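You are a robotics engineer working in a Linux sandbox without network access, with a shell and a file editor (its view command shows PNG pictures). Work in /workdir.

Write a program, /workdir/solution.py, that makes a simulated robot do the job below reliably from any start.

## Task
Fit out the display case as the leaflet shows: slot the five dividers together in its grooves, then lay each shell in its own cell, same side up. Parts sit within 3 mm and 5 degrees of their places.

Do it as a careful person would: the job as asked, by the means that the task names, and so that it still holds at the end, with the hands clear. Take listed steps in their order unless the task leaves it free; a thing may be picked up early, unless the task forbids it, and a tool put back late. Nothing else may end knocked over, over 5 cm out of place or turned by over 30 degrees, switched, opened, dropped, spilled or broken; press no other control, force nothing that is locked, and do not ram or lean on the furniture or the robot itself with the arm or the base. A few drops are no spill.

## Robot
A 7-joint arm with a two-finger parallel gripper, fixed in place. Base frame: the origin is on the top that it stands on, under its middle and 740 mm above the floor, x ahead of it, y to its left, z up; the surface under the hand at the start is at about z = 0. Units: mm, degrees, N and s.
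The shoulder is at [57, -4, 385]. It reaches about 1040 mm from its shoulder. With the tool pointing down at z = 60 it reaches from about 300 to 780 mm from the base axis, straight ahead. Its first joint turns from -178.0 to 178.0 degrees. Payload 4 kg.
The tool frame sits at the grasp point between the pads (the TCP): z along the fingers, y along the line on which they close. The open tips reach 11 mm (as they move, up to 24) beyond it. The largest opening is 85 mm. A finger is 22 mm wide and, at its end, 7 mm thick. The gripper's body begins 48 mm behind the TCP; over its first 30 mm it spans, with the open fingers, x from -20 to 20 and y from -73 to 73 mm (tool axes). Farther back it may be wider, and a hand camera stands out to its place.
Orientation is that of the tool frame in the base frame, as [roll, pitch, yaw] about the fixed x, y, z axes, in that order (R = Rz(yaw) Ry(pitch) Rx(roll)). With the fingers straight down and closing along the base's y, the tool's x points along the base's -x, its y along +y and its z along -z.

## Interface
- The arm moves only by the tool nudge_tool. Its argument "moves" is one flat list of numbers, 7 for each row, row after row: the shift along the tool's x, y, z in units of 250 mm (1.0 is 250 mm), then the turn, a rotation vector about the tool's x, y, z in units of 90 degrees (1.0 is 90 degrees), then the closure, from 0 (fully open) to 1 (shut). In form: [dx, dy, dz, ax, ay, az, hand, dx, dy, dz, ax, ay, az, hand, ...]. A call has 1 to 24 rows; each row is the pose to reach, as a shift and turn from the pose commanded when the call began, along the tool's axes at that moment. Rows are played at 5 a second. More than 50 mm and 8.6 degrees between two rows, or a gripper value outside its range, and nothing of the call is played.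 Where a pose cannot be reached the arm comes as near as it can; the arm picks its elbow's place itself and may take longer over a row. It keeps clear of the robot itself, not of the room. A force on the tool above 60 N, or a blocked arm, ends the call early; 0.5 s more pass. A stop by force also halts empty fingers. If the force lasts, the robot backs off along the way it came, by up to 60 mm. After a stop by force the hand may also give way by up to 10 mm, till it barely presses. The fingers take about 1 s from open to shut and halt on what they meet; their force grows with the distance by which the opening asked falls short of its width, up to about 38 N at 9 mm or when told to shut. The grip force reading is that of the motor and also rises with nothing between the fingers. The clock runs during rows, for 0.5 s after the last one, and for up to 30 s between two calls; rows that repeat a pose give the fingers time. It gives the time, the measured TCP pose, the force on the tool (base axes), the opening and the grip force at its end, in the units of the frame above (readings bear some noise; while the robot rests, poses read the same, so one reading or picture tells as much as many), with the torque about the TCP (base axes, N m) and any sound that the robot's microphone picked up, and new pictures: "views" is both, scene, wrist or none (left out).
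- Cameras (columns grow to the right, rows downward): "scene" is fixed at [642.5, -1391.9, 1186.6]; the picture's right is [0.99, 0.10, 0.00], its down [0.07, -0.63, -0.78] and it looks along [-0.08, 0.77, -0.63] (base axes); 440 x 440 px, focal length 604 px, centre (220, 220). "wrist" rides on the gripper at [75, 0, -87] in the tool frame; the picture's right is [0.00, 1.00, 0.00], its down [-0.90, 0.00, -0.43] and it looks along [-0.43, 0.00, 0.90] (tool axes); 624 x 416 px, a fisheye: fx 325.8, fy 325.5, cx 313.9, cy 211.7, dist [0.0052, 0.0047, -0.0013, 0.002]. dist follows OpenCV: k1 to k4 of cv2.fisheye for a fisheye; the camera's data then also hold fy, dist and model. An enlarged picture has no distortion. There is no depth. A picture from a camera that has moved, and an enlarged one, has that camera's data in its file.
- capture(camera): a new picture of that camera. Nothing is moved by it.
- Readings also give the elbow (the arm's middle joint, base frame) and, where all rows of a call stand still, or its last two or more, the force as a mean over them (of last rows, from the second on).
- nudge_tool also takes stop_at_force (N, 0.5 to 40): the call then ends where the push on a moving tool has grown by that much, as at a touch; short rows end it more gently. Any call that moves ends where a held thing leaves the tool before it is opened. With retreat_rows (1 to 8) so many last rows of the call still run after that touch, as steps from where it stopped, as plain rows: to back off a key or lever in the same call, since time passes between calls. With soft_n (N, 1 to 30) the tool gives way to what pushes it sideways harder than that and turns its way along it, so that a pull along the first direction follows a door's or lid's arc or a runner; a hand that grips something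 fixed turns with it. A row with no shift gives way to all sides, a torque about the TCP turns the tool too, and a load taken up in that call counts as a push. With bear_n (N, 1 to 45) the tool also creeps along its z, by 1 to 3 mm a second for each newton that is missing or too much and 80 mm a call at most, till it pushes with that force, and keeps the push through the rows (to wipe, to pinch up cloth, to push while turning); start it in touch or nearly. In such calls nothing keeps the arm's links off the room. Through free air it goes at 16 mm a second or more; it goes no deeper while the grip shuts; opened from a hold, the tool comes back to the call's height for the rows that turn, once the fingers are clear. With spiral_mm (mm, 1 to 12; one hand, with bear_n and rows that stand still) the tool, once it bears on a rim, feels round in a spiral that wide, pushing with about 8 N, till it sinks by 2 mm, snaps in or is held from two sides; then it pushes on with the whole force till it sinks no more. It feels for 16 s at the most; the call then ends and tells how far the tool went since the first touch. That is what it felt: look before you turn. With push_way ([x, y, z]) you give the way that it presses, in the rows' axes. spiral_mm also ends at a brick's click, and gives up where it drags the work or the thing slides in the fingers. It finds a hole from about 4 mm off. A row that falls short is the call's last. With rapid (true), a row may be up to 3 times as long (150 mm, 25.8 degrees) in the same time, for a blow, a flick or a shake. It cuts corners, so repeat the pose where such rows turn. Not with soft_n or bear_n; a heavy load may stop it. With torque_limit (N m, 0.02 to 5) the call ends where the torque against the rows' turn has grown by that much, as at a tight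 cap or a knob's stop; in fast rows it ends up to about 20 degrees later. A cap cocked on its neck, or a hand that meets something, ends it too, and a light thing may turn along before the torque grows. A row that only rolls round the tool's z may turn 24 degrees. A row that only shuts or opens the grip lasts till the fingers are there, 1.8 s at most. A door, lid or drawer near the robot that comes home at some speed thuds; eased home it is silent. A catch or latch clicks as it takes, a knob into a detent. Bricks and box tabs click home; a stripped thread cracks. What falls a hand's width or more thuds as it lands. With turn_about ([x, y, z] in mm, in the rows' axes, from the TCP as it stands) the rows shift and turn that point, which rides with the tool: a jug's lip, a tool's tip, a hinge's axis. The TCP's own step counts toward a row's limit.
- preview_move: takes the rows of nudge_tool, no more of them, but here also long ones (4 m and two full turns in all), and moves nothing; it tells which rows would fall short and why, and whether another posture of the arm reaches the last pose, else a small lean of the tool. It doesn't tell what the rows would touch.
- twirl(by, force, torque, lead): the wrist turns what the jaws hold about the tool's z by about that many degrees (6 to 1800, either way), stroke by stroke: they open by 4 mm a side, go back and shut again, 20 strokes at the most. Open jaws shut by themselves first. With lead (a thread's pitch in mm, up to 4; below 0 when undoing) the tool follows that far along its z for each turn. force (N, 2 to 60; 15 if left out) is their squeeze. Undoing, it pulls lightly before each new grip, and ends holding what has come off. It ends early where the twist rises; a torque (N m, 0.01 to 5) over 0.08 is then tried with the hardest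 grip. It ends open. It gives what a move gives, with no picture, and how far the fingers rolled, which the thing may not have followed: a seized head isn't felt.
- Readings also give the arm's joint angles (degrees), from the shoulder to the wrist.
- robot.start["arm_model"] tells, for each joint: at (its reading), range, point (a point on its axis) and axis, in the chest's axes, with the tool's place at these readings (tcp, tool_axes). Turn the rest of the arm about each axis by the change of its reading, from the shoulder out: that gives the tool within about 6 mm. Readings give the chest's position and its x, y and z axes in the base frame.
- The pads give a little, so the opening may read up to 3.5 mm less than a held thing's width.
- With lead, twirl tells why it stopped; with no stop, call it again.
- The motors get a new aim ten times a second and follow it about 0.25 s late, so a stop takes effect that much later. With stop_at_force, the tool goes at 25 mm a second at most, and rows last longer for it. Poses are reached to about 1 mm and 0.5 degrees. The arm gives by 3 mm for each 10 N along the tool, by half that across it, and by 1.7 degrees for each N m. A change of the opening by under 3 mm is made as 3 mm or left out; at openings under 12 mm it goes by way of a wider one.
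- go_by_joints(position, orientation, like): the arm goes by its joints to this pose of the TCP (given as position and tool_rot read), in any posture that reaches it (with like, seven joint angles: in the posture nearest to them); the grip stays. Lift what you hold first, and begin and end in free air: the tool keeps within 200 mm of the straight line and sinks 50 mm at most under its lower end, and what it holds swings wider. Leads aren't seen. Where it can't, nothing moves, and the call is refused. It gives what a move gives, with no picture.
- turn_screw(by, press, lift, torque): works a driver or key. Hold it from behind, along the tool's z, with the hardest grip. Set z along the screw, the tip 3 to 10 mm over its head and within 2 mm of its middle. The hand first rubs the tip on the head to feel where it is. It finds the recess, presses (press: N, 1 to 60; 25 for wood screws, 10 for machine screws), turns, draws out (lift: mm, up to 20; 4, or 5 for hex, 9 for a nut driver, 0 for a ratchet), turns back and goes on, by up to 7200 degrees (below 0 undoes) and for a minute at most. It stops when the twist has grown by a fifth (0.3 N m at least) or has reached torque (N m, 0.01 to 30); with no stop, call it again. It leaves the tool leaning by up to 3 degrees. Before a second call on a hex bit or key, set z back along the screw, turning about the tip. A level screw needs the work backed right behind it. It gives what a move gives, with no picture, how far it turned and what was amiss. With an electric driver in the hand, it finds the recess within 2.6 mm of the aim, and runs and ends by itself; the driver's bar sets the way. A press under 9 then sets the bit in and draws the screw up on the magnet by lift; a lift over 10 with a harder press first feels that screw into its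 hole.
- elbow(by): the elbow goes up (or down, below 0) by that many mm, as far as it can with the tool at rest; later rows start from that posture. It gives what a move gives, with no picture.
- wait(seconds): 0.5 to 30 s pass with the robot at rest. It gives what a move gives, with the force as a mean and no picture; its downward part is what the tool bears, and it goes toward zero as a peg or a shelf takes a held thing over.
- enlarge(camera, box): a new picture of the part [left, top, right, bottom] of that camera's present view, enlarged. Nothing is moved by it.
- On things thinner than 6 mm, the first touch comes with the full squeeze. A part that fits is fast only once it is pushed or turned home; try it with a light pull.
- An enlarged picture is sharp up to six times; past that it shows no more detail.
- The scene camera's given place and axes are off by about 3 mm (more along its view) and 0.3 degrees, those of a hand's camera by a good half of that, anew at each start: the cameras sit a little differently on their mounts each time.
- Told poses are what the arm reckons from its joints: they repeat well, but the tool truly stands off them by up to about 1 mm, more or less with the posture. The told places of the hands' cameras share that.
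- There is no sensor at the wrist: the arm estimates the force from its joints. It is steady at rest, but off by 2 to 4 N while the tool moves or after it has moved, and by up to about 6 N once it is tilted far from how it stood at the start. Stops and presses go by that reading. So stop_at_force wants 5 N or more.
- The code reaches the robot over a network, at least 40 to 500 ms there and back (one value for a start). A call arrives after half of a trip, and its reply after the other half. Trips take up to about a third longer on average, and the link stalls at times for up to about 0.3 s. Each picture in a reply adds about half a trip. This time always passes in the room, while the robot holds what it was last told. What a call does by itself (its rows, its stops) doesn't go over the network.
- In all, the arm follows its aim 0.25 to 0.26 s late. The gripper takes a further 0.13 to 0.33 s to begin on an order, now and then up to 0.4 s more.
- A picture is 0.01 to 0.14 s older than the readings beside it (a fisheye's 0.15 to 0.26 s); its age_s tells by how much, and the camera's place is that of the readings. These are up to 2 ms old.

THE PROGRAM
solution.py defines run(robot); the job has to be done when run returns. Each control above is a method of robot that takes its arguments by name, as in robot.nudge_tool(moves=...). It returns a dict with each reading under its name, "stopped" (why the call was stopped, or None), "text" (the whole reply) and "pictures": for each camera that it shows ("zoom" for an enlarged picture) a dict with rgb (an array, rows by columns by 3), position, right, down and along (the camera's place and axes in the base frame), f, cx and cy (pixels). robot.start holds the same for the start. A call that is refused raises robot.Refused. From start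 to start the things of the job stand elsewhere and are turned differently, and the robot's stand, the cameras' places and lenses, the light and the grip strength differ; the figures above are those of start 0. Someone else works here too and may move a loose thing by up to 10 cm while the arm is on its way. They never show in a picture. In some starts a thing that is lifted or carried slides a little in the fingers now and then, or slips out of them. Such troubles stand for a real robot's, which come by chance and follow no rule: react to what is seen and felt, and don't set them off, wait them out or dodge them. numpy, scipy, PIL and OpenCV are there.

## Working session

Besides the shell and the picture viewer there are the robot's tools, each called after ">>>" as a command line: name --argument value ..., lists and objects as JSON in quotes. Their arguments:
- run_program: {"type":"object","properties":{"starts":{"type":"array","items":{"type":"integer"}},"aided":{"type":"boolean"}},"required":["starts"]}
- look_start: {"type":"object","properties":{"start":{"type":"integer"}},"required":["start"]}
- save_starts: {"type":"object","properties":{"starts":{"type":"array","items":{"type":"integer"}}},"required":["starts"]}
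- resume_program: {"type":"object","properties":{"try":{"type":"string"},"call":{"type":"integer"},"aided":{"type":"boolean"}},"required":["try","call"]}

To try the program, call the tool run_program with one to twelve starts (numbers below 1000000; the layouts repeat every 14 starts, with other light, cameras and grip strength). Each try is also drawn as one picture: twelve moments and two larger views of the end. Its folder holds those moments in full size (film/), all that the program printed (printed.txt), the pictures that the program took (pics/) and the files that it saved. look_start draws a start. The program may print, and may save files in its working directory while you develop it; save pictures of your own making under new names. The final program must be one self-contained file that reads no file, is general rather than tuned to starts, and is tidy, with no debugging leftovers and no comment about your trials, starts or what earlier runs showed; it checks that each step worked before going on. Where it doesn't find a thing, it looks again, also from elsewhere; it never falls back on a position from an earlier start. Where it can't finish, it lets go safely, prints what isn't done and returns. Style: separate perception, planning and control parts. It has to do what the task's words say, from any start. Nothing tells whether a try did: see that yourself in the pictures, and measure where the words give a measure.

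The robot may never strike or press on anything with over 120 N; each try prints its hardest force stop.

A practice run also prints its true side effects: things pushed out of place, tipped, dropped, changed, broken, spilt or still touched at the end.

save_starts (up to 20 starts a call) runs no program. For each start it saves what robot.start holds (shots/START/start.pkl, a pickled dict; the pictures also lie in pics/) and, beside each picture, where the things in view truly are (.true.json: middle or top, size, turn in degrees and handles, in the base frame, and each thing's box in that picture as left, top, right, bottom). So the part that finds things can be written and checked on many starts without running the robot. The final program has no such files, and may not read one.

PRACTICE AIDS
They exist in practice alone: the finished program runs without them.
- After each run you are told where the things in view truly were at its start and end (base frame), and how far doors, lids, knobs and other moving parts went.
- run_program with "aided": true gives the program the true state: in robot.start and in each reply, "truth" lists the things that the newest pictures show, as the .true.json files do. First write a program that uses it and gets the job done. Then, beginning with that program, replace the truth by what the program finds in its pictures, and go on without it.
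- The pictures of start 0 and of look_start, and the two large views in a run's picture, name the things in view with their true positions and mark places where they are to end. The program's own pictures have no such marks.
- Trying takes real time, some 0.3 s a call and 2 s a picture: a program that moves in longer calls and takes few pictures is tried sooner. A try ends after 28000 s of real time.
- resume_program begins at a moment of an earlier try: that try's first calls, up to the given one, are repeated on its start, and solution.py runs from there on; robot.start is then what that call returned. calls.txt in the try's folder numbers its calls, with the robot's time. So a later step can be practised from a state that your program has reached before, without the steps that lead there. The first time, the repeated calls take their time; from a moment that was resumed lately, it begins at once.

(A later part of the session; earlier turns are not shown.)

View /workdir/runs/034_start509/film.png

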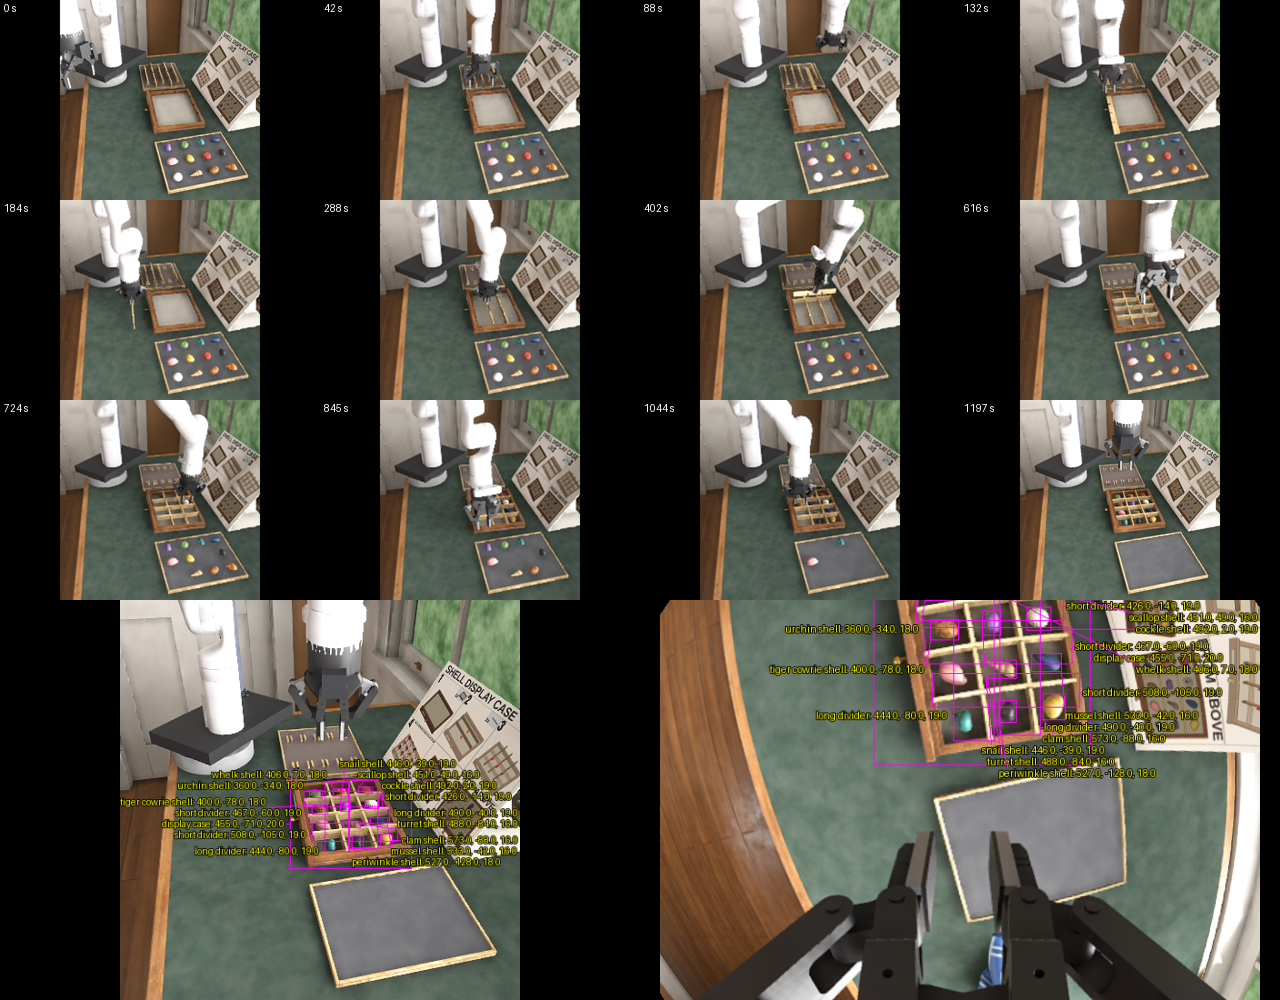

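```bash
cd /workdir; cat src/10_head.py src/20_view.py src/22_coarse.py
```

```text
"""Fits out the shell display case: two long dividers, three short ones, then twelve shells.

Units are mm, degrees and N. A hand's "heading" is the compass direction of its -x axis (the
hand camera rides on the opposite side); "lean" tips the wrist toward the heading.
"""
import copy
from dataclasses import dataclass
from functools import cached_property
from itertools import islice, product

import cv2
import numpy as np
from scipy.ndimage import gaussian_filter1d
from scipy.optimize import differential_evolution
from scipy.spatial import cKDTree
from scipy.spatial.transform import Rotation

# ---------------------------------------------------------------------------------------------
# The parts and the leaflet's plan
# ---------------------------------------------------------------------------------------------

FLOOR = 8.0  # inside the case, the rack and the tray

# Case frame: origin in the middle of the inside, u along the long walls, v away from the knob.
CASE_INSIDE = (119.9, 89.3)
CASE_OUTSIDE = (131.4, 100.9)
CASE_RIM = 25.7
FRONT_PANEL = (135.5, -112.4, 39.2)  # half its length, v of its face, its top
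CELL_PITCH = 61.0

DIVIDER_THICKNESS = 5.0
DIVIDER_HEIGHT = 22.0
LONG, SHORT = 247.0, 186.0
DIVIDER_TOP = FLOOR + DIVIDER_HEIGHT

# The rack and the tray are shallow boards with a rim; the rack holds each divider in two clips.
RACK_SIZE = (270.5, 219.5)
RACK_SLOTS = ((-80.0, SHORT), (-40.0, LONG), (0.0, SHORT), (40.0, LONG), (80.0, SHORT))
CLIP_SIZE, CLIP_PLACE = (30.0, 5.0, 8.0), (75.0, 5.4)
TRAY_SIZE = (207.0, 268.0)
RIM_WIDTH, RIM_TOP = 4.0, 12.0
LEAFLET_LEAN = 28.0

# The hand, in tool axes.
CAMERA_OFFSET = np.array([75.0, 0.0, -87.0])
CAMERA_PITCH = 25.5
FULL_OPENING = 85.2
PAD_WIDTH = 22.0
# A finger's pad, its backing and its knuckle: distance from the tip, half width and thickness.
FINGER_PARTS = ((-1.0, PAD_WIDTH / 2, 7.5), (6.5, 7.0, 13.3), (38.0, 14.0, 30.0))

PLATE_CORNER, PLATE_TOP = np.array([120.0, 220.0]), 97.0  # the robot's mounting plate, which may overhang the rack


# ---------------------------------------------------------------------------------------------
# Geometry
# ---------------------------------------------------------------------------------------------

UP = np.array([0.0, 0.0, 1.0])


def wrap(angle, period=360.0):
    return (angle + period / 2) % period - period / 2


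def turn(axis, angle):
    return Rotation.from_euler(axis, angle, degrees=True).as_matrix()


def direction(angle):
    return np.array([np.cos(np.radians(angle)), np.sin(np.radians(angle)), 0.0])


def bearing(vector):
    return float(np.degrees(np.arctan2(vector[1], vector[0])))


def segment(start, end):
    """Points from `start` to `end`, about a millimetre apart."""
    return np.linspace(start, end, int(np.linalg.norm(np.subtract(end, start))) + 2)


def tip_depth(opening):
    """How far the fingertips reach beyond the TCP at this opening."""
    return np.sqrt(57.13 ** 2 - (opening / 2 - 4.93) ** 2) - 32.04


class Pose:
    """A rigid frame: `at` is its origin and the columns of `axes` are its axes."""

    def __init__(self, at, axes=np.eye(3)):
        self.at = np.array(at, float)
        self.axes = np.array(axes, float)

    @staticmethod
    def flat(x, y, yaw, z=0.0):
        return Pose([x, y, z], turn("z", yaw))

    @staticmethod
    def hand(at, heading, lean=0.0):
        return Pose(at, turn("z", heading) @ turn("y", lean) @ np.diag([-1.0, 1.0, -1.0]))

    @property
    def yaw(self):
        return bearing(self.axes[:, 0])

    @property
    def heading(self):
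        return bearing(self.axes[:, 1]) - 90.0

    def __mul__(self, other):
        return Pose(self.world(other.at), self.axes @ other.axes)

    def inverse(self):
        return Pose(-self.at @ self.axes, self.axes.T)

    def world(self, points):
        return np.asarray(points, float) @ self.axes.T + self.at

    def local(self, points):
        return (np.asarray(points, float) - self.at) @ self.axes

    def shifted(self, shift):
        return Pose(self.at + shift, self.axes)

    def raised(self, height):
        return self.shifted(height * UP)

    def swung(self, angle, pivot):
        """This frame turned about the vertical through `pivot`."""
        spin = turn("z", angle)
        return Pose(spin @ (self.at - pivot) + pivot, spin @ self.axes)


# ---------------------------------------------------------------------------------------------
# Perception: pictures
# ---------------------------------------------------------------------------------------------

class View:
    """A picture with its camera. `hand` and `opening` tell where the fingers hide things."""

    def __init__(self, picture, hand=None, opening=FULL_OPENING):
        self.rgb = np.asarray(picture["rgb"], np.float32)
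        self.focal = np.array([picture["f"], picture.get("fy", picture["f"])], float)
        self.centre = np.array([picture["cx"], picture["cy"]], float)
        self.fisheye = np.array(picture["dist"], float) if picture.get("model") == "fisheye" else None
        axes = np.array([picture[name] for name in ("right", "down", "along")], float).T
        self.told = Pose(picture["position"], Rotation.from_matrix(axes).as_matrix())
        self.camera = self.told
        self.hand = hand
        self.opening = opening

    def remounted(self, mount):
        """The same picture, with its camera shifted and tilted by the six numbers of `mount`."""
        view = copy.copy(self)
        view.camera = self.told * Pose(mount[:3], Rotation.from_rotvec(mount[3:], degrees=True).as_matrix())
        return view

    def pixels(self, points):
        local = self.camera.local(points)
        if self.fisheye is None:
            plane = local[..., :2] / np.maximum(local[..., 2:], 1e-3)
        else:
            radius = np.linalg.norm(local[..., :2], axis=-1, keepdims=True) + 1e-9
            angle = np.arctan2(radius, local[..., 2:])
            plane = local[..., :2] / radius * angle * np.polyval([*self.fisheye[::-1], 1.0], angle ** 2)
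        return plane * self.focal + self.centre

    def sample(self, points):
        """Colours seen toward a two-dimensional array of points."""
        pixels = np.clip(self.pixels(points), -9.0, 9999.0).astype(np.float32)
        return cv2.remap(self.rgb, pixels[..., 0], pixels[..., 1], cv2.INTER_CUBIC,
                         borderMode=cv2.BORDER_REPLICATE).clip(0.0, 255.0)

    def sees(self, points, held=False):
        """Which points lie inside the picture and are not hidden by the hand."""
        pixels = self.pixels(points)
        inside = np.all((pixels > 2) & (pixels < np.array(self.rgb.shape[1::-1]) - 3), axis=-1)
        if self.hand is None:
            return inside
        rays = self.hand.local(points) - CAMERA_OFFSET
        tip, half = tip_depth(self.opening), self.opening / 2
        for x in (12.0, 0.0, -12.0):
            crossing = CAMERA_OFFSET + rays * ((x - CAMERA_OFFSET[0]) / np.minimum(rays[..., :1], -1e-3))
            side, depth = np.abs(crossing[..., 1]), crossing[..., 2]
            outer = half + np.where(depth > tip - 32.0, 18.0, 75.0)
            inside &= ~(((depth < tip + 4.0) & (side > half - 2.5) & (side < outer)) | (depth < -38.0))
        if held:
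            inside &= np.abs(rays[..., 1]) > 0.07 * np.linalg.norm(rays, axis=-1)
        return inside

    def footprint(self, points):
        """Size of one pixel at these points."""
        return np.linalg.norm(np.asarray(points) - self.camera.at, axis=-1) / self.focal[0]

    def plan(self, frame, half_size, pitch):
        """The picture redrawn on the plane of `frame`, rows along its v: points, colours, validity."""
        steps = [np.arange(-round(half / pitch), round(half / pitch) + 1) * pitch for half in half_size]
        u, v = np.meshgrid(*steps)
        points = frame.world(np.dstack([u, v, np.zeros_like(u)]))
        return points, self.sample(points), self.sees(points)


def tones(rgb):
    """Redness, blueness and brightness on a log scale, where a change of light is an offset."""
    logs = np.log(np.asarray(rgb, np.float32) + 8.0)
    return np.stack([logs[..., 0] - logs[..., 1], logs[..., 2] - logs[..., 1], logs.mean(-1)], -1)


def exposed(tone, gain):
    """The tones that a colour shows once it is brighter by `gain`, where a channel may be cut off."""
    red, blue, light = tone
    logs = np.array([red, 0.0, blue]) + light + gain - (red + blue) / 3
    return tones(np.minimum(np.exp(logs) - 8.0, 255.0))


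def likeness(picture, tone, spread):
    return np.exp(-0.5 * np.sum(((picture - tone) / spread) ** 2, axis=-1))


# ---------------------------------------------------------------------------------------------
# Perception: finding the case, the rack, the tray and the leaflet
# ---------------------------------------------------------------------------------------------

# Tones against those of the table's felt.
DARK_WOOD, LIGHT_WOOD = (0.55, -0.25, 0.15), (0.40, -0.30, 0.70)
LINING, RACK_BASE, TRAY_BASE = (0.20, 0.03, 0.65), (0.35, -0.05, -0.40), (0.17, 0.13, 0.22)
PAPER = (0.20, 0.05, 0.90)
TONE_WEIGHTS = np.array([1.0, 0.7, 0.3], np.float32)


@dataclass(frozen=True)
class Fixture:
    """How a thing looks from above: rectangles (u, v, size along u, size along v, tones)."""
    name: str
    height: float
    period: float
    patches: tuple

    def painted(self, pitch):
        half = [round((max(abs(p[i]) + p[i + 2] / 2 for p in self.patches) + 10.0) / pitch) for i in (0, 1)]
        u, v = np.meshgrid(*[np.arange(-n, n + 1) * pitch for n in half])
        picture = np.zeros(u.shape + (3,), np.float32)
        for mid_u, mid_v, size_u, size_v, tone in self.patches:
            cover = (np.clip((size_u / 2 - np.abs(u - mid_u)) / pitch + 0.5, 0, 1)
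                     * np.clip((size_v / 2 - np.abs(v - mid_v)) / pitch + 0.5, 0, 1))[..., None]
            picture += (cover * (tone - picture)).astype(np.float32)
        return picture


CASE = Fixture("case", 20.0, 360.0, (
    (0, 0, 2 * CASE_OUTSIDE[0], 2 * CASE_OUTSIDE[1], DARK_WOOD),
    (0, FRONT_PANEL[1] + 6, 2 * FRONT_PANEL[0], 12, DARK_WOOD),
    (0, 0, 2 * CASE_INSIDE[0], 2 * CASE_INSIDE[1], LINING)))
RACK = Fixture("rack", 15.0, 180.0, (
    (0, 0, *RACK_SIZE, LIGHT_WOOD),
    (0, 0, RACK_SIZE[0] - 10, RACK_SIZE[1] - 10, RACK_BASE),
    *((0, offset, length, 8, LIGHT_WOOD) for offset, length in RACK_SLOTS)))
TRAY = Fixture("tray", 10.0, 180.0, (
    (0, 0, *TRAY_SIZE, LIGHT_WOOD),
    (0, 0, TRAY_SIZE[0] - 10, TRAY_SIZE[1] - 10, TRAY_BASE)))


def felt_tones(picture, valid):
    """Tones of the felt: the greener half of what is seen."""
    seen = picture[valid]
    return np.median(seen[seen[:, 0] <= np.median(seen[:, 0])], axis=0)


def match_fixture(view, fixture, centre, span, yaws, pitch):
    """Best match of the fixture within `span` of `centre`: its correlation and its frame."""
    model = cv2.GaussianBlur(fixture.painted(pitch), (0, 0), 1.0) * TONE_WEIGHTS
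    half_model = np.array(model.shape[1::-1]) // 2
    radius = span + np.hypot(*half_model) * pitch
    points, colours, valid = view.plan(Pose([*centre[:2], fixture.height]), (radius, radius), pitch)
    if valid.sum() < 100:
        return 0.0, Pose.flat(*centre[:2], 0.0)
    picture = tones(colours)
    picture = np.clip(picture - felt_tones(picture, valid), -1.0, 1.0) * valid[..., None]
    picture = cv2.GaussianBlur(picture.astype(np.float32), (0, 0), 1.0) * TONE_WEIGHTS
    middle, size = picture.shape[0] // 2, 2 * (half_model + int(span / pitch)) + 1
    best = (-1.0, None)
    for yaw in yaws:
        spin = turn("z", yaw)[:2, :2]
        warp = np.column_stack([spin, middle - spin @ (size // 2)])
        turned = cv2.warpAffine(picture, warp, tuple(map(int, size)), flags=cv2.INTER_LINEAR | cv2.WARP_INVERSE_MAP)
        _, score, _, place = cv2.minMaxLoc(cv2.matchTemplate(turned, model, cv2.TM_CCOEFF_NORMED))
        if score > best[0]:
            at = centre[:2] + spin @ (place + half_model - size // 2) * pitch
            best = (score, Pose.flat(*at, yaw))
    return best


def find_fixture(view, fixture, centre, span):
    """Searches coarsely over all turns, then finely about the best one and its reverse."""
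    _, rough = match_fixture(view, fixture, np.asarray(centre), span, np.arange(0.0, 180.0, 4.0), 6.0)
    yaws = [rough.yaw + flip + d for flip in np.arange(0.0, fixture.period, 180.0) for d in np.arange(-4.0, 4.1)]
    return match_fixture(view, fixture, rough.at, 20.0, yaws, 2.0)



def find_leaflet(view, case, felt):
    """The leaflet's frame: on its foot edge, with y pointing into it. Unseen, it counts as close behind the case."""
    points, colours, valid = view.plan(case * Pose([0.0, 250.0, 0.0]), (400.0, 140.0), 2.0)
    paper = valid & np.all(np.abs(tones(colours) - felt - PAPER) < (0.17, 0.17, 0.45), axis=-1)
    paper = cv2.morphologyEx(paper.astype(np.uint8), cv2.MORPH_OPEN, np.ones((3, 3)))
    count, labels, stats, _ = cv2.connectedComponentsWithStats(paper)
    foot = Pose([0.0, 145.0, 0.0])
    if count > 1:
        sheet = case.local(points[labels == 1 + stats[1:, cv2.CC_STAT_AREA].argmax()])[:, :2].astype(np.float32)
        corners = cv2.approxPolyDP(cv2.convexHull(sheet), 6.0, True)[:, 0]
        sides = np.roll(corners, -1, axis=0) - corners
        front = sides[:, 0].argmax()
        if sides[front, 0] > 250.0:
            foot = Pose.flat(*corners[front], bearing(sides[front]))
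    return case * foot * Pose(np.zeros(3), turn("x", -LEAFLET_LEAN))
```

```bash
cd /workdir; cat src/24_edges.py src/26_divider.py src/27_stray.py src/28_shell.py
```

```text
# ---------------------------------------------------------------------------------------------
# Perception: fitting edges
# ---------------------------------------------------------------------------------------------

LEAVING_DARK_WOOD = (-1.0, 1.0, 0.0)
LEAVING_LIGHT_WOOD = (-1.0, -0.3, 1.0)
ANY_CHANGE_OF_TONE = (0.0, 0.0, 0.0)
DEEP_SHADOW = 70.0
ENOUGH_SUPPORT = 0.38
MOUNT_SPREAD = np.array([1.7, 1.7, 2.5, 0.2, 0.2, 0.2])


def edge(start, end, normal, contrast, spacing=6.0):
    """Rows of samples along a level edge: point, normal, colour weights and half a sample's length."""
    start, end = np.array(start, float), np.array(end, float)
    length = np.linalg.norm(end - start)
    count = max(1, round(length / spacing))
    points = start + (np.arange(count)[:, None] + 0.5) / count * (end - start)
    return np.hstack([points, np.tile([*normal, 0.0, *contrast, 0.4 * length / count], (count, 1))])


def vertex(before, peak, after):
    """Where the parabola through three samples peaks, in steps from the middle one."""
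    return 0.5 * (after - before) / np.maximum(2 * peak - before - after, 1e-6)


class Trace:
    """Where a view shows the edge samples of a thing expected at `frame`."""

    def __init__(self, view, frame, samples, reach, held=False):
        points, normals = frame.world(samples[:, :3]), samples[:, 3:6] @ frame.axes.T
        margin = min(reach, 3.0) * normals
        seen = view.sees(points + margin, held) & view.sees(points - margin, held)
        self.view, self.sought, self.found = view, samples[seen], np.zeros(seen.sum(), bool)
        self.samples, self.rays, self.pixel = np.zeros((0, 10)), np.zeros((0, 3)), np.zeros(0)
        if seen.any():
            self._search(frame, points[seen], normals[seen], reach)

    def _search(self, frame, points, normals, reach):
        pixel = self.view.footprint(points)
        step = max(np.median(pixel) / 2, 0.1)
        count = int(reach / step) + 1
        across = np.arange(-count - 6, count + 7) * step
        along = np.cross(frame.axes[:, 2], normals) * self.sought[:, 9:]
        lines = points[:, None] + across[:, None] * normals[:, None]
        colours = np.mean([self.view.sample(lines + t * along[:, None]) for t in np.linspace(-1, 1, 7)], axis=0)
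        change, shading = (gaussian_filter1d(values, 2.0, axis=1, order=1)[:, 6:-6]
                           for values in (colours, tones(colours) * (200.0, 200.0, 60.0)))
        slope = np.where(self.sought[:, None, 6:9].any(axis=-1),
                         np.einsum("nkc,nc->nk", change, self.sought[:, 6:9]), np.linalg.norm(shading, axis=-1))
        rows, best = np.arange(len(points)), slope[:, 1:-1].argmax(1) + 1
        before, peak, after = (slope[rows, best + d] for d in (-1, 0, 1))
        offset = (best - count + vertex(before, peak, after)) * step
        self.found = (peak > 0.6) & (peak >= before) & (peak >= after)
        self.samples, self.pixel = self.sought[self.found], np.maximum(pixel[self.found], 0.25)
        self.rays = self.view.camera.local((points + offset[:, None] * normals)[self.found])

    def misfit(self, frame, camera=None):
        """Distance of each traced point from its edge, in pixels, were the thing at `frame`."""
        camera = frame.inverse() * (camera or self.view.camera)
        rays = self.rays @ camera.axes.T
        hits = camera.at + rays * ((self.samples[:, 2] - camera.at[2]) / rays[:, 2])[:, None]
        return np.sum((hits - self.samples[:, :3]) * self.samples[:, 3:6], axis=1) / self.pixel

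    def agreeing(self, frame, pixels=1.5):
        """Which of the visible samples agree with `frame`."""
        mask = self.found.copy()
        mask[self.found] = np.abs(self.misfit(frame)) < pixels
        return mask

    def support(self, frame, pixels=1.5):
        return self.agreeing(frame, pixels).sum() / max(len(self.sought), 1)

    def support_both_ways(self, frame):
        """The share of agreeing samples along the axis where it is least; those lost in shadow don't count."""
        agreeing = self.agreeing(frame)
        if not agreeing.any():
            return 0.0
        lit = self.view.sample(frame.world(self.sought[None, :, :3]))[0].max(axis=-1) > DEEP_SHADOW
        axes = np.abs(self.sought[:, 3:5])
        return np.min((agreeing @ axes + 2.0) / ((agreeing | lit) @ axes + 4.0)) * min(1.0, agreeing.sum() / 40)


def solve(misfit, spread, start=None):
    """Robust least squares for parameters that scatter about zero by `spread`."""
    spread = np.asarray(spread, float)
    values = np.zeros(len(spread)) if start is None else np.array(start, float)
    for _ in range(10):
        errors = misfit(values)
        if len(errors) == 0:
            break
        slopes = np.column_stack([(misfit(values + 1e-3 * unit) - errors) / 1e-3 for unit in np.eye(len(values))])
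        weights = 1.0 / (1.0 + (errors / max(1.0, 3.0 * np.median(np.abs(errors)))) ** 2) ** 2
        normal = slopes.T @ (slopes * weights[:, None]) + np.diag(spread ** -2)
        values -= np.linalg.solve(normal, slopes.T @ (weights * errors) + values / spread ** 2)
    return values


def case_edges(eye):
    """Outlines of the case's walls as a camera at `eye` (case frame) sees them."""
    (in_u, in_v), (out_u, out_v) = CASE_INSIDE, CASE_OUTSIDE
    rows = []
    for side in (-1, 1):
        z = CASE_RIM if side * eye[0] < out_u else 0.0
        rows.append(edge((side * out_u, -95, z), (side * out_u, 95, z), (side, 0), LEAVING_DARK_WOOD))
        z = FLOOR if side * eye[0] < in_u else CASE_RIM
        rows.append(edge((side * in_u, -80, z), (side * in_u, 80, z), (-side, 0), LEAVING_DARK_WOOD))
        z = FLOOR if side * eye[1] < in_v else CASE_RIM
        rows.append(edge((-110, side * in_v, z), (110, side * in_v, z), (0, -side), LEAVING_DARK_WOOD))
    z = CASE_RIM if eye[1] < out_v else 0.0
    rows.append(edge((-125, out_v, z), (125, out_v, z), (0, 1), LEAVING_DARK_WOOD))
    _, front, top = FRONT_PANEL
    z = top if eye[1] > front else 0.0
    rows.append(edge((-125, front, z), (125, front, z), (0, -1), LEAVING_DARK_WOOD))
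    return np.vstack(rows)


def rack_edges(eye):
    """Outlines of the rack's rim as a camera at `eye` (rack frame) sees them."""
    rows = []
    for out, across in (([1, 0], [0, 1]), ([-1, 0], [0, 1]), ([0, 1], [1, 0]), ([0, -1], [1, 0])):
        out, half = np.array(out), np.multiply(across, RACK_SIZE) / 2 - np.multiply(across, 10.0)
        outer = out * RACK_SIZE / 2
        inner = outer - RIM_WIDTH * out
        z = RIM_TOP if (eye[:2] - outer) @ out < 0 else 0.0
        rows.append(edge((*(outer - half), z), (*(outer + half), z), out, LEAVING_LIGHT_WOOD))
        z = FLOOR if (eye[:2] - inner) @ out < 0 else RIM_TOP
        rows.append(edge((*(inner - half), z), (*(inner + half), z), -out, LEAVING_LIGHT_WOOD))
    return np.vstack(rows)


def fit_edges(view, frame, edges, doubt, held=False):
    """Refines the frame of the case or the rack, which may be off by `doubt`; gives it and its support.

    The height is fitted too, though not kept: an error in it would make opposite walls disagree.
    """
    samples, values = edges(frame.local(view.camera.at)), np.zeros(4)
    for reach in [r for r in (12.0, 6.0, 3.0) if r <= 3.0 * doubt] + [2.0, 1.5]:
        trace = Trace(view, frame * Pose.flat(*values), samples, reach, held)
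        values = solve(lambda v: trace.misfit(frame * Pose.flat(*v)), [doubt, doubt, doubt / 2, 0.7], values)
    fit_edges.z = values[3]  #D
    return frame * Pose.flat(*values[:3]), trace.support_both_ways(frame * Pose.flat(*values))


def fit_mount(views, case):
    """How the hand camera sits on its mount, from views of the case under different headings.

    Gives the mount, the case's frame and the support in the view that agrees least.
    """
    def cameras(values):
        slips = values[9:].reshape(-1, 3)
        return [view.remounted(values[3:9]).camera.shifted(slip) for view, slip in zip(views, slips)]

    def misfits(values):
        frame = case * Pose.flat(*values[:3])
        return [trace.misfit(frame, camera) for trace, camera in zip(traces, cameras(values))]

    spread = np.concatenate([[5.0, 5.0, 2.0], MOUNT_SPREAD, np.full(3 * len(views), 0.3)])
    values = np.zeros(len(spread))
    for reach in (9.0, 4.0, 2.0):
        frame = case * Pose.flat(*values[:3])
        traces = [Trace(view.remounted(values[3:9]), frame, case_edges(frame.local(view.camera.at)), reach)
                  for view in views]
        values = solve(lambda v: np.concatenate(misfits(v)), spread, values)
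    support = min(np.sum(np.abs(errors) < 1.5) / max(len(trace.sought), 1)
                  for trace, errors in zip(traces, misfits(values)))
    print('mount', values.round(2).tolist(), round(support, 2))  #D
    return values[3:9], case * Pose.flat(*values[:3]), support


# ---------------------------------------------------------------------------------------------
# Perception: dividers (frame: origin in the middle of the top face, x along it)
# ---------------------------------------------------------------------------------------------

def divider_sides(length, eye, contrast):
    """Outlines of a standing divider as a camera at `eye` (its own frame) sees them."""
    rows, half = [], length / 2 - 2.0
    for sign in (-1, 1):
        side = sign * DIVIDER_THICKNESS / 2
        z = 0.0 if sign * (eye[1] - side) < 0 else -DIVIDER_HEIGHT
        rows.append(edge((-half, side, z), (half, side, z), (0, sign), contrast, 4.0))
    return np.vstack(rows)


def fit_divider(view, divider, length, doubt, contrast=LEAVING_LIGHT_WOOD):
    """Refines a divider's frame sideways and in yaw; gives the frame and its support."""
    values = np.zeros(2)
    for reach in [r for r in (12.0, 4.0) if r <= 3.0 * doubt] + [1.5, 1.0]:
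        frame = divider * Pose.flat(0, *values)
        trace = Trace(view, frame, divider_sides(length, frame.local(view.camera.at), contrast), reach)
        values = solve(lambda v: trace.misfit(divider * Pose.flat(0, *v)), [doubt, doubt / 2], values)
    divider = divider * Pose.flat(0, *values)
    return divider, trace.support(divider) * min(1.0, len(trace.sought) / 20)


def end_offset(view, divider, length, reach):
    """How far along itself the divider lies from its frame, by its -x end; None if that is not seen.

    The end is where the picture brightens on the divider's line but not beside it.
    """
    step = 0.25
    offsets = np.arange(-reach, reach, step)
    x, y = np.meshgrid(offsets - length / 2, [-1.0, 0.0, 1.0, -4.5, 4.5])
    points = divider.world(np.dstack([x, y, np.zeros_like(x)]))
    rise = gaussian_filter1d(view.sample(points)[..., 1], 1.6, axis=1, order=1)
    on_line, beside = rise[:3].mean(0), rise[3:].mean(0)
    before, peak, after = on_line[:-2], on_line[1:-1], on_line[2:]
    strength = (peak - beside[1:-1].clip(0.0)) * ((peak >= before) & (peak >= after) & view.sees(points[1, 1:-1]))
    best = strength.argmax()
    return float(offsets[best + 1] + step * vertex(before, peak, after)[best]) if strength[best] > 2.5 else None


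# ---------------------------------------------------------------------------------------------
# Perception: a divider that has fallen or been moved
# ---------------------------------------------------------------------------------------------

STRAY_LEVEL = 15.0
OVEREXPOSED = 248.0
MOUNTING_PLATE = Block(Pose([0.0, 0.0, PLATE_TOP]), (*2 * PLATE_CORNER, 21.0), False)


def pale_wood(picture, reddest):
    """From 1 where the tones, against the felt's, are those of a divider to -1 where they are not."""
    red, blue, light = np.moveaxis(picture, -1, 0)
    margins = [0.15 * (light - 0.75) - blue - 0.055, reddest - red, red - 0.08, light + 0.4]
    wood = np.clip(np.min(margins, axis=0) / 0.04, -1.0, 1.0).astype(np.float32)
    return cv2.morphologyEx(wood, cv2.MORPH_OPEN, np.ones((3, 3)))


class WoodMap:
    """A view redrawn on a level plane in millimetre steps: 1 for pale wood, -1 for none, 0 where it can't tell."""

    def __init__(self, view, plane, half_size, felt, leaflet, known):
        self.plane, self.eye, self.middle = plane, plane.local(view.camera.at), np.round(half_size)
        points, colours, valid = view.plan(plane, half_size, 1.0)
        on_pale, on_dark = (self._cover(valid.shape, [block for block in [MOUNTING_PLATE, *known] if block.pale == pale])
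                            for pale in (True, False))
        wood = pale_wood(tones(colours) - felt, np.where(on_dark, 0.37, 0.48))
        wood = np.where(on_dark | (colours[..., 1] > OVEREXPOSED), wood.clip(0.0), wood)
        self.values = (wood * (valid & ~on_pale & (leaflet.local(points)[..., 1] < 0.0))).astype(np.float32)
        self.running_sum = np.cumsum(self.values, axis=0)

    def _cover(self, shape, blocks):
        covered = np.zeros(shape, np.uint8)
        for block in blocks:
            cv2.fillConvexPoly(covered, self.outline(block).round().astype(np.int32), 1)
        return cv2.dilate(covered, np.ones((5, 5))) > 0

    def places(self, points):
        """Columns and rows at which these points show."""
        rays = self.plane.local(points) - self.eye
        return (self.eye[:2] - rays[:, :2] * self.eye[2] / rays[:, 2:] + self.middle).astype(np.float32)

    def outline(self, block):
        return cv2.convexHull(self.places(block.corners))[:, 0]

    def total(self, block):
        """Sum of the values within the block's outline."""
        corners = self.outline(block)
        sides = np.roll(corners, -1, axis=0) - corners
        points = corners[:, None] + sides[:, None] * np.arange(0.005, 1.0, 0.01, dtype=np.float32)[:, None]
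        sums = cv2.remap(self.running_sum, points[..., 0], points[..., 1] - 0.5, cv2.INTER_LINEAR,
                         borderMode=cv2.BORDER_REPLICATE)
        return float(-sums.mean(axis=1) @ sides[:, 0])


def find_bar(wood, length, span):
    """The level frame of the best bar of unexplained wood within `span` of the map's middle; None if there is none."""
    half = np.array([span + length / 2, span + DIVIDER_HEIGHT]).astype(int)
    best, frame = 1.2 * length, None
    for yaw in np.arange(-90.0, 90.0, 1.5):
        spin = turn("z", yaw)[:2, :2]
        turned = cv2.warpAffine(wood.values, np.column_stack([spin, wood.middle - spin @ half]),
                                tuple(map(int, 2 * half + 1)), flags=cv2.INTER_LINEAR | cv2.WARP_INVERSE_MAP)
        for width in (7, 21):
            sums = cv2.matchTemplate(turned, np.ones((width, int(length) | 1), np.float32), cv2.TM_CCORR)
            _, total, _, place = cv2.minMaxLoc(sums)
            if total > best:
                at = spin @ (place - np.array(sums.shape[::-1]) // 2)
                best, frame = total, wood.plane * Pose.flat(*at, yaw)
    return frame


def fit_stray(maps, divider):
    """The divider's frame, in any posture, from maps that lie along it; None if they don't show it."""
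    def frame_at(values):
        return maps[0].plane * Pose(values[:3], turn("ZYX", values[3:])) * MIDDLE.inverse()

    def misfit(values):
        block, askew = divider.block(frame_at(values)), np.sin(np.radians(2.0 * values[5])) ** 2
        return 3.0 * divider.length * askew - sum(wood.total(block) for wood in maps)

    bounds = [(-30, 30), (-16, 16), (1.0 - STRAY_LEVEL, 55.0 - STRAY_LEVEL), (-5, 5), (-18, 18), (-120, 120)]
    result = differential_evolution(misfit, bounds, tol=1e-3, seed=0, polish=False)
    frame = frame_at(result.x)
    print('   stray', result.x.round(1), [round(wood.total(divider.block(frame)) / divider.length, 1) for wood in maps], result.nfev)  #D
    if sorted(wood.total(divider.block(frame)) for wood in maps)[-2] < 2.5 * divider.length:
        return None
    if is_upright(frame):
        return frame
    shifted = [side * Pose([shift, 0.0, 0.0]) for side in (frame, rolled(frame, 180.0)) for shift in np.arange(-24.0, 24.1)]
    print('   notches', np.reshape([notch_evidence(maps, divider, each) for each in shifted], (2, -1)).max(1).round(), np.argmax([notch_evidence(maps, divider, each) for each in shifted]) % 49 - 24)  #D
    return max(shifted, key=lambda each: notch_evidence(maps, divider, each))


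def notch_evidence(maps, divider, frame):
    """How much less wood the maps show at the notches of a flat divider than next to them."""
    def wood_at(points):
        return sum(wood.total(Block(frame * Pose(point + 4.0 * UP), (4.0, 0.0, 8.0))) for wood in maps for point in points)

    beside = np.array([7.0, 0.0, 0.0])
    return (wood_at(divider.notches + beside) + wood_at(divider.notches - beside)) / 2 - wood_at(divider.notches)


# ---------------------------------------------------------------------------------------------
# Perception: shells
# ---------------------------------------------------------------------------------------------

SHELL_RADIUS = 25.0
FAINT_EDGE = 0.08
FAINT_DETAIL = 0.08
EXPOSURES = (0.0, 0.3, 0.6)
SHELL_TONE_SPREAD = np.array([0.16, 0.18, 0.45], np.float32)


def shell_cues(colours, shell, felt, pitch):
    """Per pixel: the direction of its edge, as a doubled angle, and its likeness to the shell."""
    smooth = cv2.GaussianBlur(np.sqrt(colours + 4.0), (0, 0), 0.8)
    along_v, along_u = np.gradient(smooth, axis=(0, 1))
    uu, vv, uv = (along_u ** 2).sum(-1), (along_v ** 2).sum(-1), (along_u * along_v).sum(-1)
    edges = np.dstack([uu - vv, 2 * uv]) / (uu + vv + FAINT_EDGE)[..., None]
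    detail = np.abs(smooth - cv2.GaussianBlur(smooth, (0, 0), 1.8 / pitch)).mean(-1)
    plain = np.clip(1.5 - cv2.GaussianBlur(detail, (0, 0), 1.5 / pitch) / FAINT_DETAIL, 0.0, 1.0)
    picture = tones(colours)
    own = np.max([likeness(picture, exposed(felt + shell.tones, gain), SHELL_TONE_SPREAD) for gain in EXPOSURES], axis=0)
    tray = likeness(picture, felt + TRAY_BASE, SHELL_TONE_SPREAD)
    return edges, own * (1.0 - plain * tray ** 0.25)


def shell_patterns(shell, yaw, pitch):
    """Weights that average the cues over the outline and over the inside of a shell at this turn."""
    half = round(SHELL_RADIUS / pitch)
    points, normals = ((part @ turn("z", yaw).T)[:, :2] for part in shell.outline)
    edges = np.zeros((2 * half + 1, 2 * half + 1, 2), np.float32)
    columns, rows = np.round(points / pitch + half).astype(int).T
    np.add.at(edges, (rows, columns), np.column_stack([normals ** 2 @ [1, -1], 2 * normals.prod(axis=1)]))
    core = np.round((points - 1.5 * normals) / pitch + half).astype(np.int32)
    inside = cv2.fillPoly(np.zeros(edges.shape[:2], np.float32), [core], 1.0)
    return edges / len(points), inside / inside.sum()


def match_shell(view, shell, felt, centre, span, yaw_step, pitch):
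    """Places within `span` of `centre`, how well the shell matches at each (1 at best), and at what turn."""
    points, colours, valid = view.plan(Pose([*centre[:2], shell.level]), [span + SHELL_RADIUS] * 2, pitch)
    edges, colour = shell_cues(colours, shell, felt, pitch)
    cues = (edges * valid[..., None]).astype(np.float32), (colour * valid).astype(np.float32)
    yaws, scores = np.arange(0.0, shell.period, yaw_step), []
    for yaw in yaws:
        outline, inside = (cv2.matchTemplate(cue, pattern, cv2.TM_CCORR)
                           for cue, pattern in zip(cues, shell_patterns(shell, yaw, pitch)))
        scores.append((0.2 + 0.8 * outline) * inside)
    half = round(SHELL_RADIUS / pitch)
    return points[half:-half, half:-half], np.max(scores, axis=0), yaws[np.argmax(scores, axis=0)]


def best_match(points, scores, yaws):
    best = np.unravel_index(scores.argmax(), scores.shape)
    return float(scores[best]), Pose(points[best], turn("z", yaws[best]))


def find_shells(view, felt, centre, span, leaflet, avoid):
    """Score and rough frame of each shell: the clearest first, none on another, on the leaflet or near `avoid`."""
    matches = {shell: match_shell(view, shell, felt, centre, span, 9.0, 1.0) for shell in SHELLS}
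    places = matches[SHELLS[0]][0]
    free = (leaflet.local(places)[..., 1] < 0.0) & (cKDTree(avoid[:, :2]).query(places[..., :2])[0] > 8.0)
    found = {}
    while matches:
        bests = {shell: best_match(points, scores * free, yaws) for shell, (points, scores, yaws) in matches.items()}
        shell = max(bests, key=lambda each: bests[each][0])
        found[shell] = bests[shell]
        free &= np.linalg.norm((places - found[shell][1].at)[..., :2], axis=-1) > 17.0
        del matches[shell]
    return found


def fit_shell(view, shell, felt, centre):
    """The shell's frame from an enlarged picture; None if it doesn't lie there as in the leaflet."""
    score, frame = best_match(*match_shell(view, shell, felt, centre, 9.0, 3.0, 0.4))
    points, normals = shell.outline
    samples = np.hstack([points, normals, np.tile([*ANY_CHANGE_OF_TONE, 0.3], (len(points), 1))])
    values = np.zeros(3)
    for reach in (1.2, 0.8, 0.8):
        trace = Trace(view, frame * Pose.flat(*values), samples, reach)
        values = solve(lambda v: trace.misfit(frame * Pose.flat(*v)), [1.0, 1.0, 15.0], values)
    frame = frame * Pose.flat(*values)
    print('   fit', shell.name, frame.at[:2].round(1), round(frame.yaw, 1), round(score, 2), round(trace.support(frame, 2.0), 2))  #D
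    return frame if score > 0.25 and trace.support(frame, 2.0) > 0.68 else None
```

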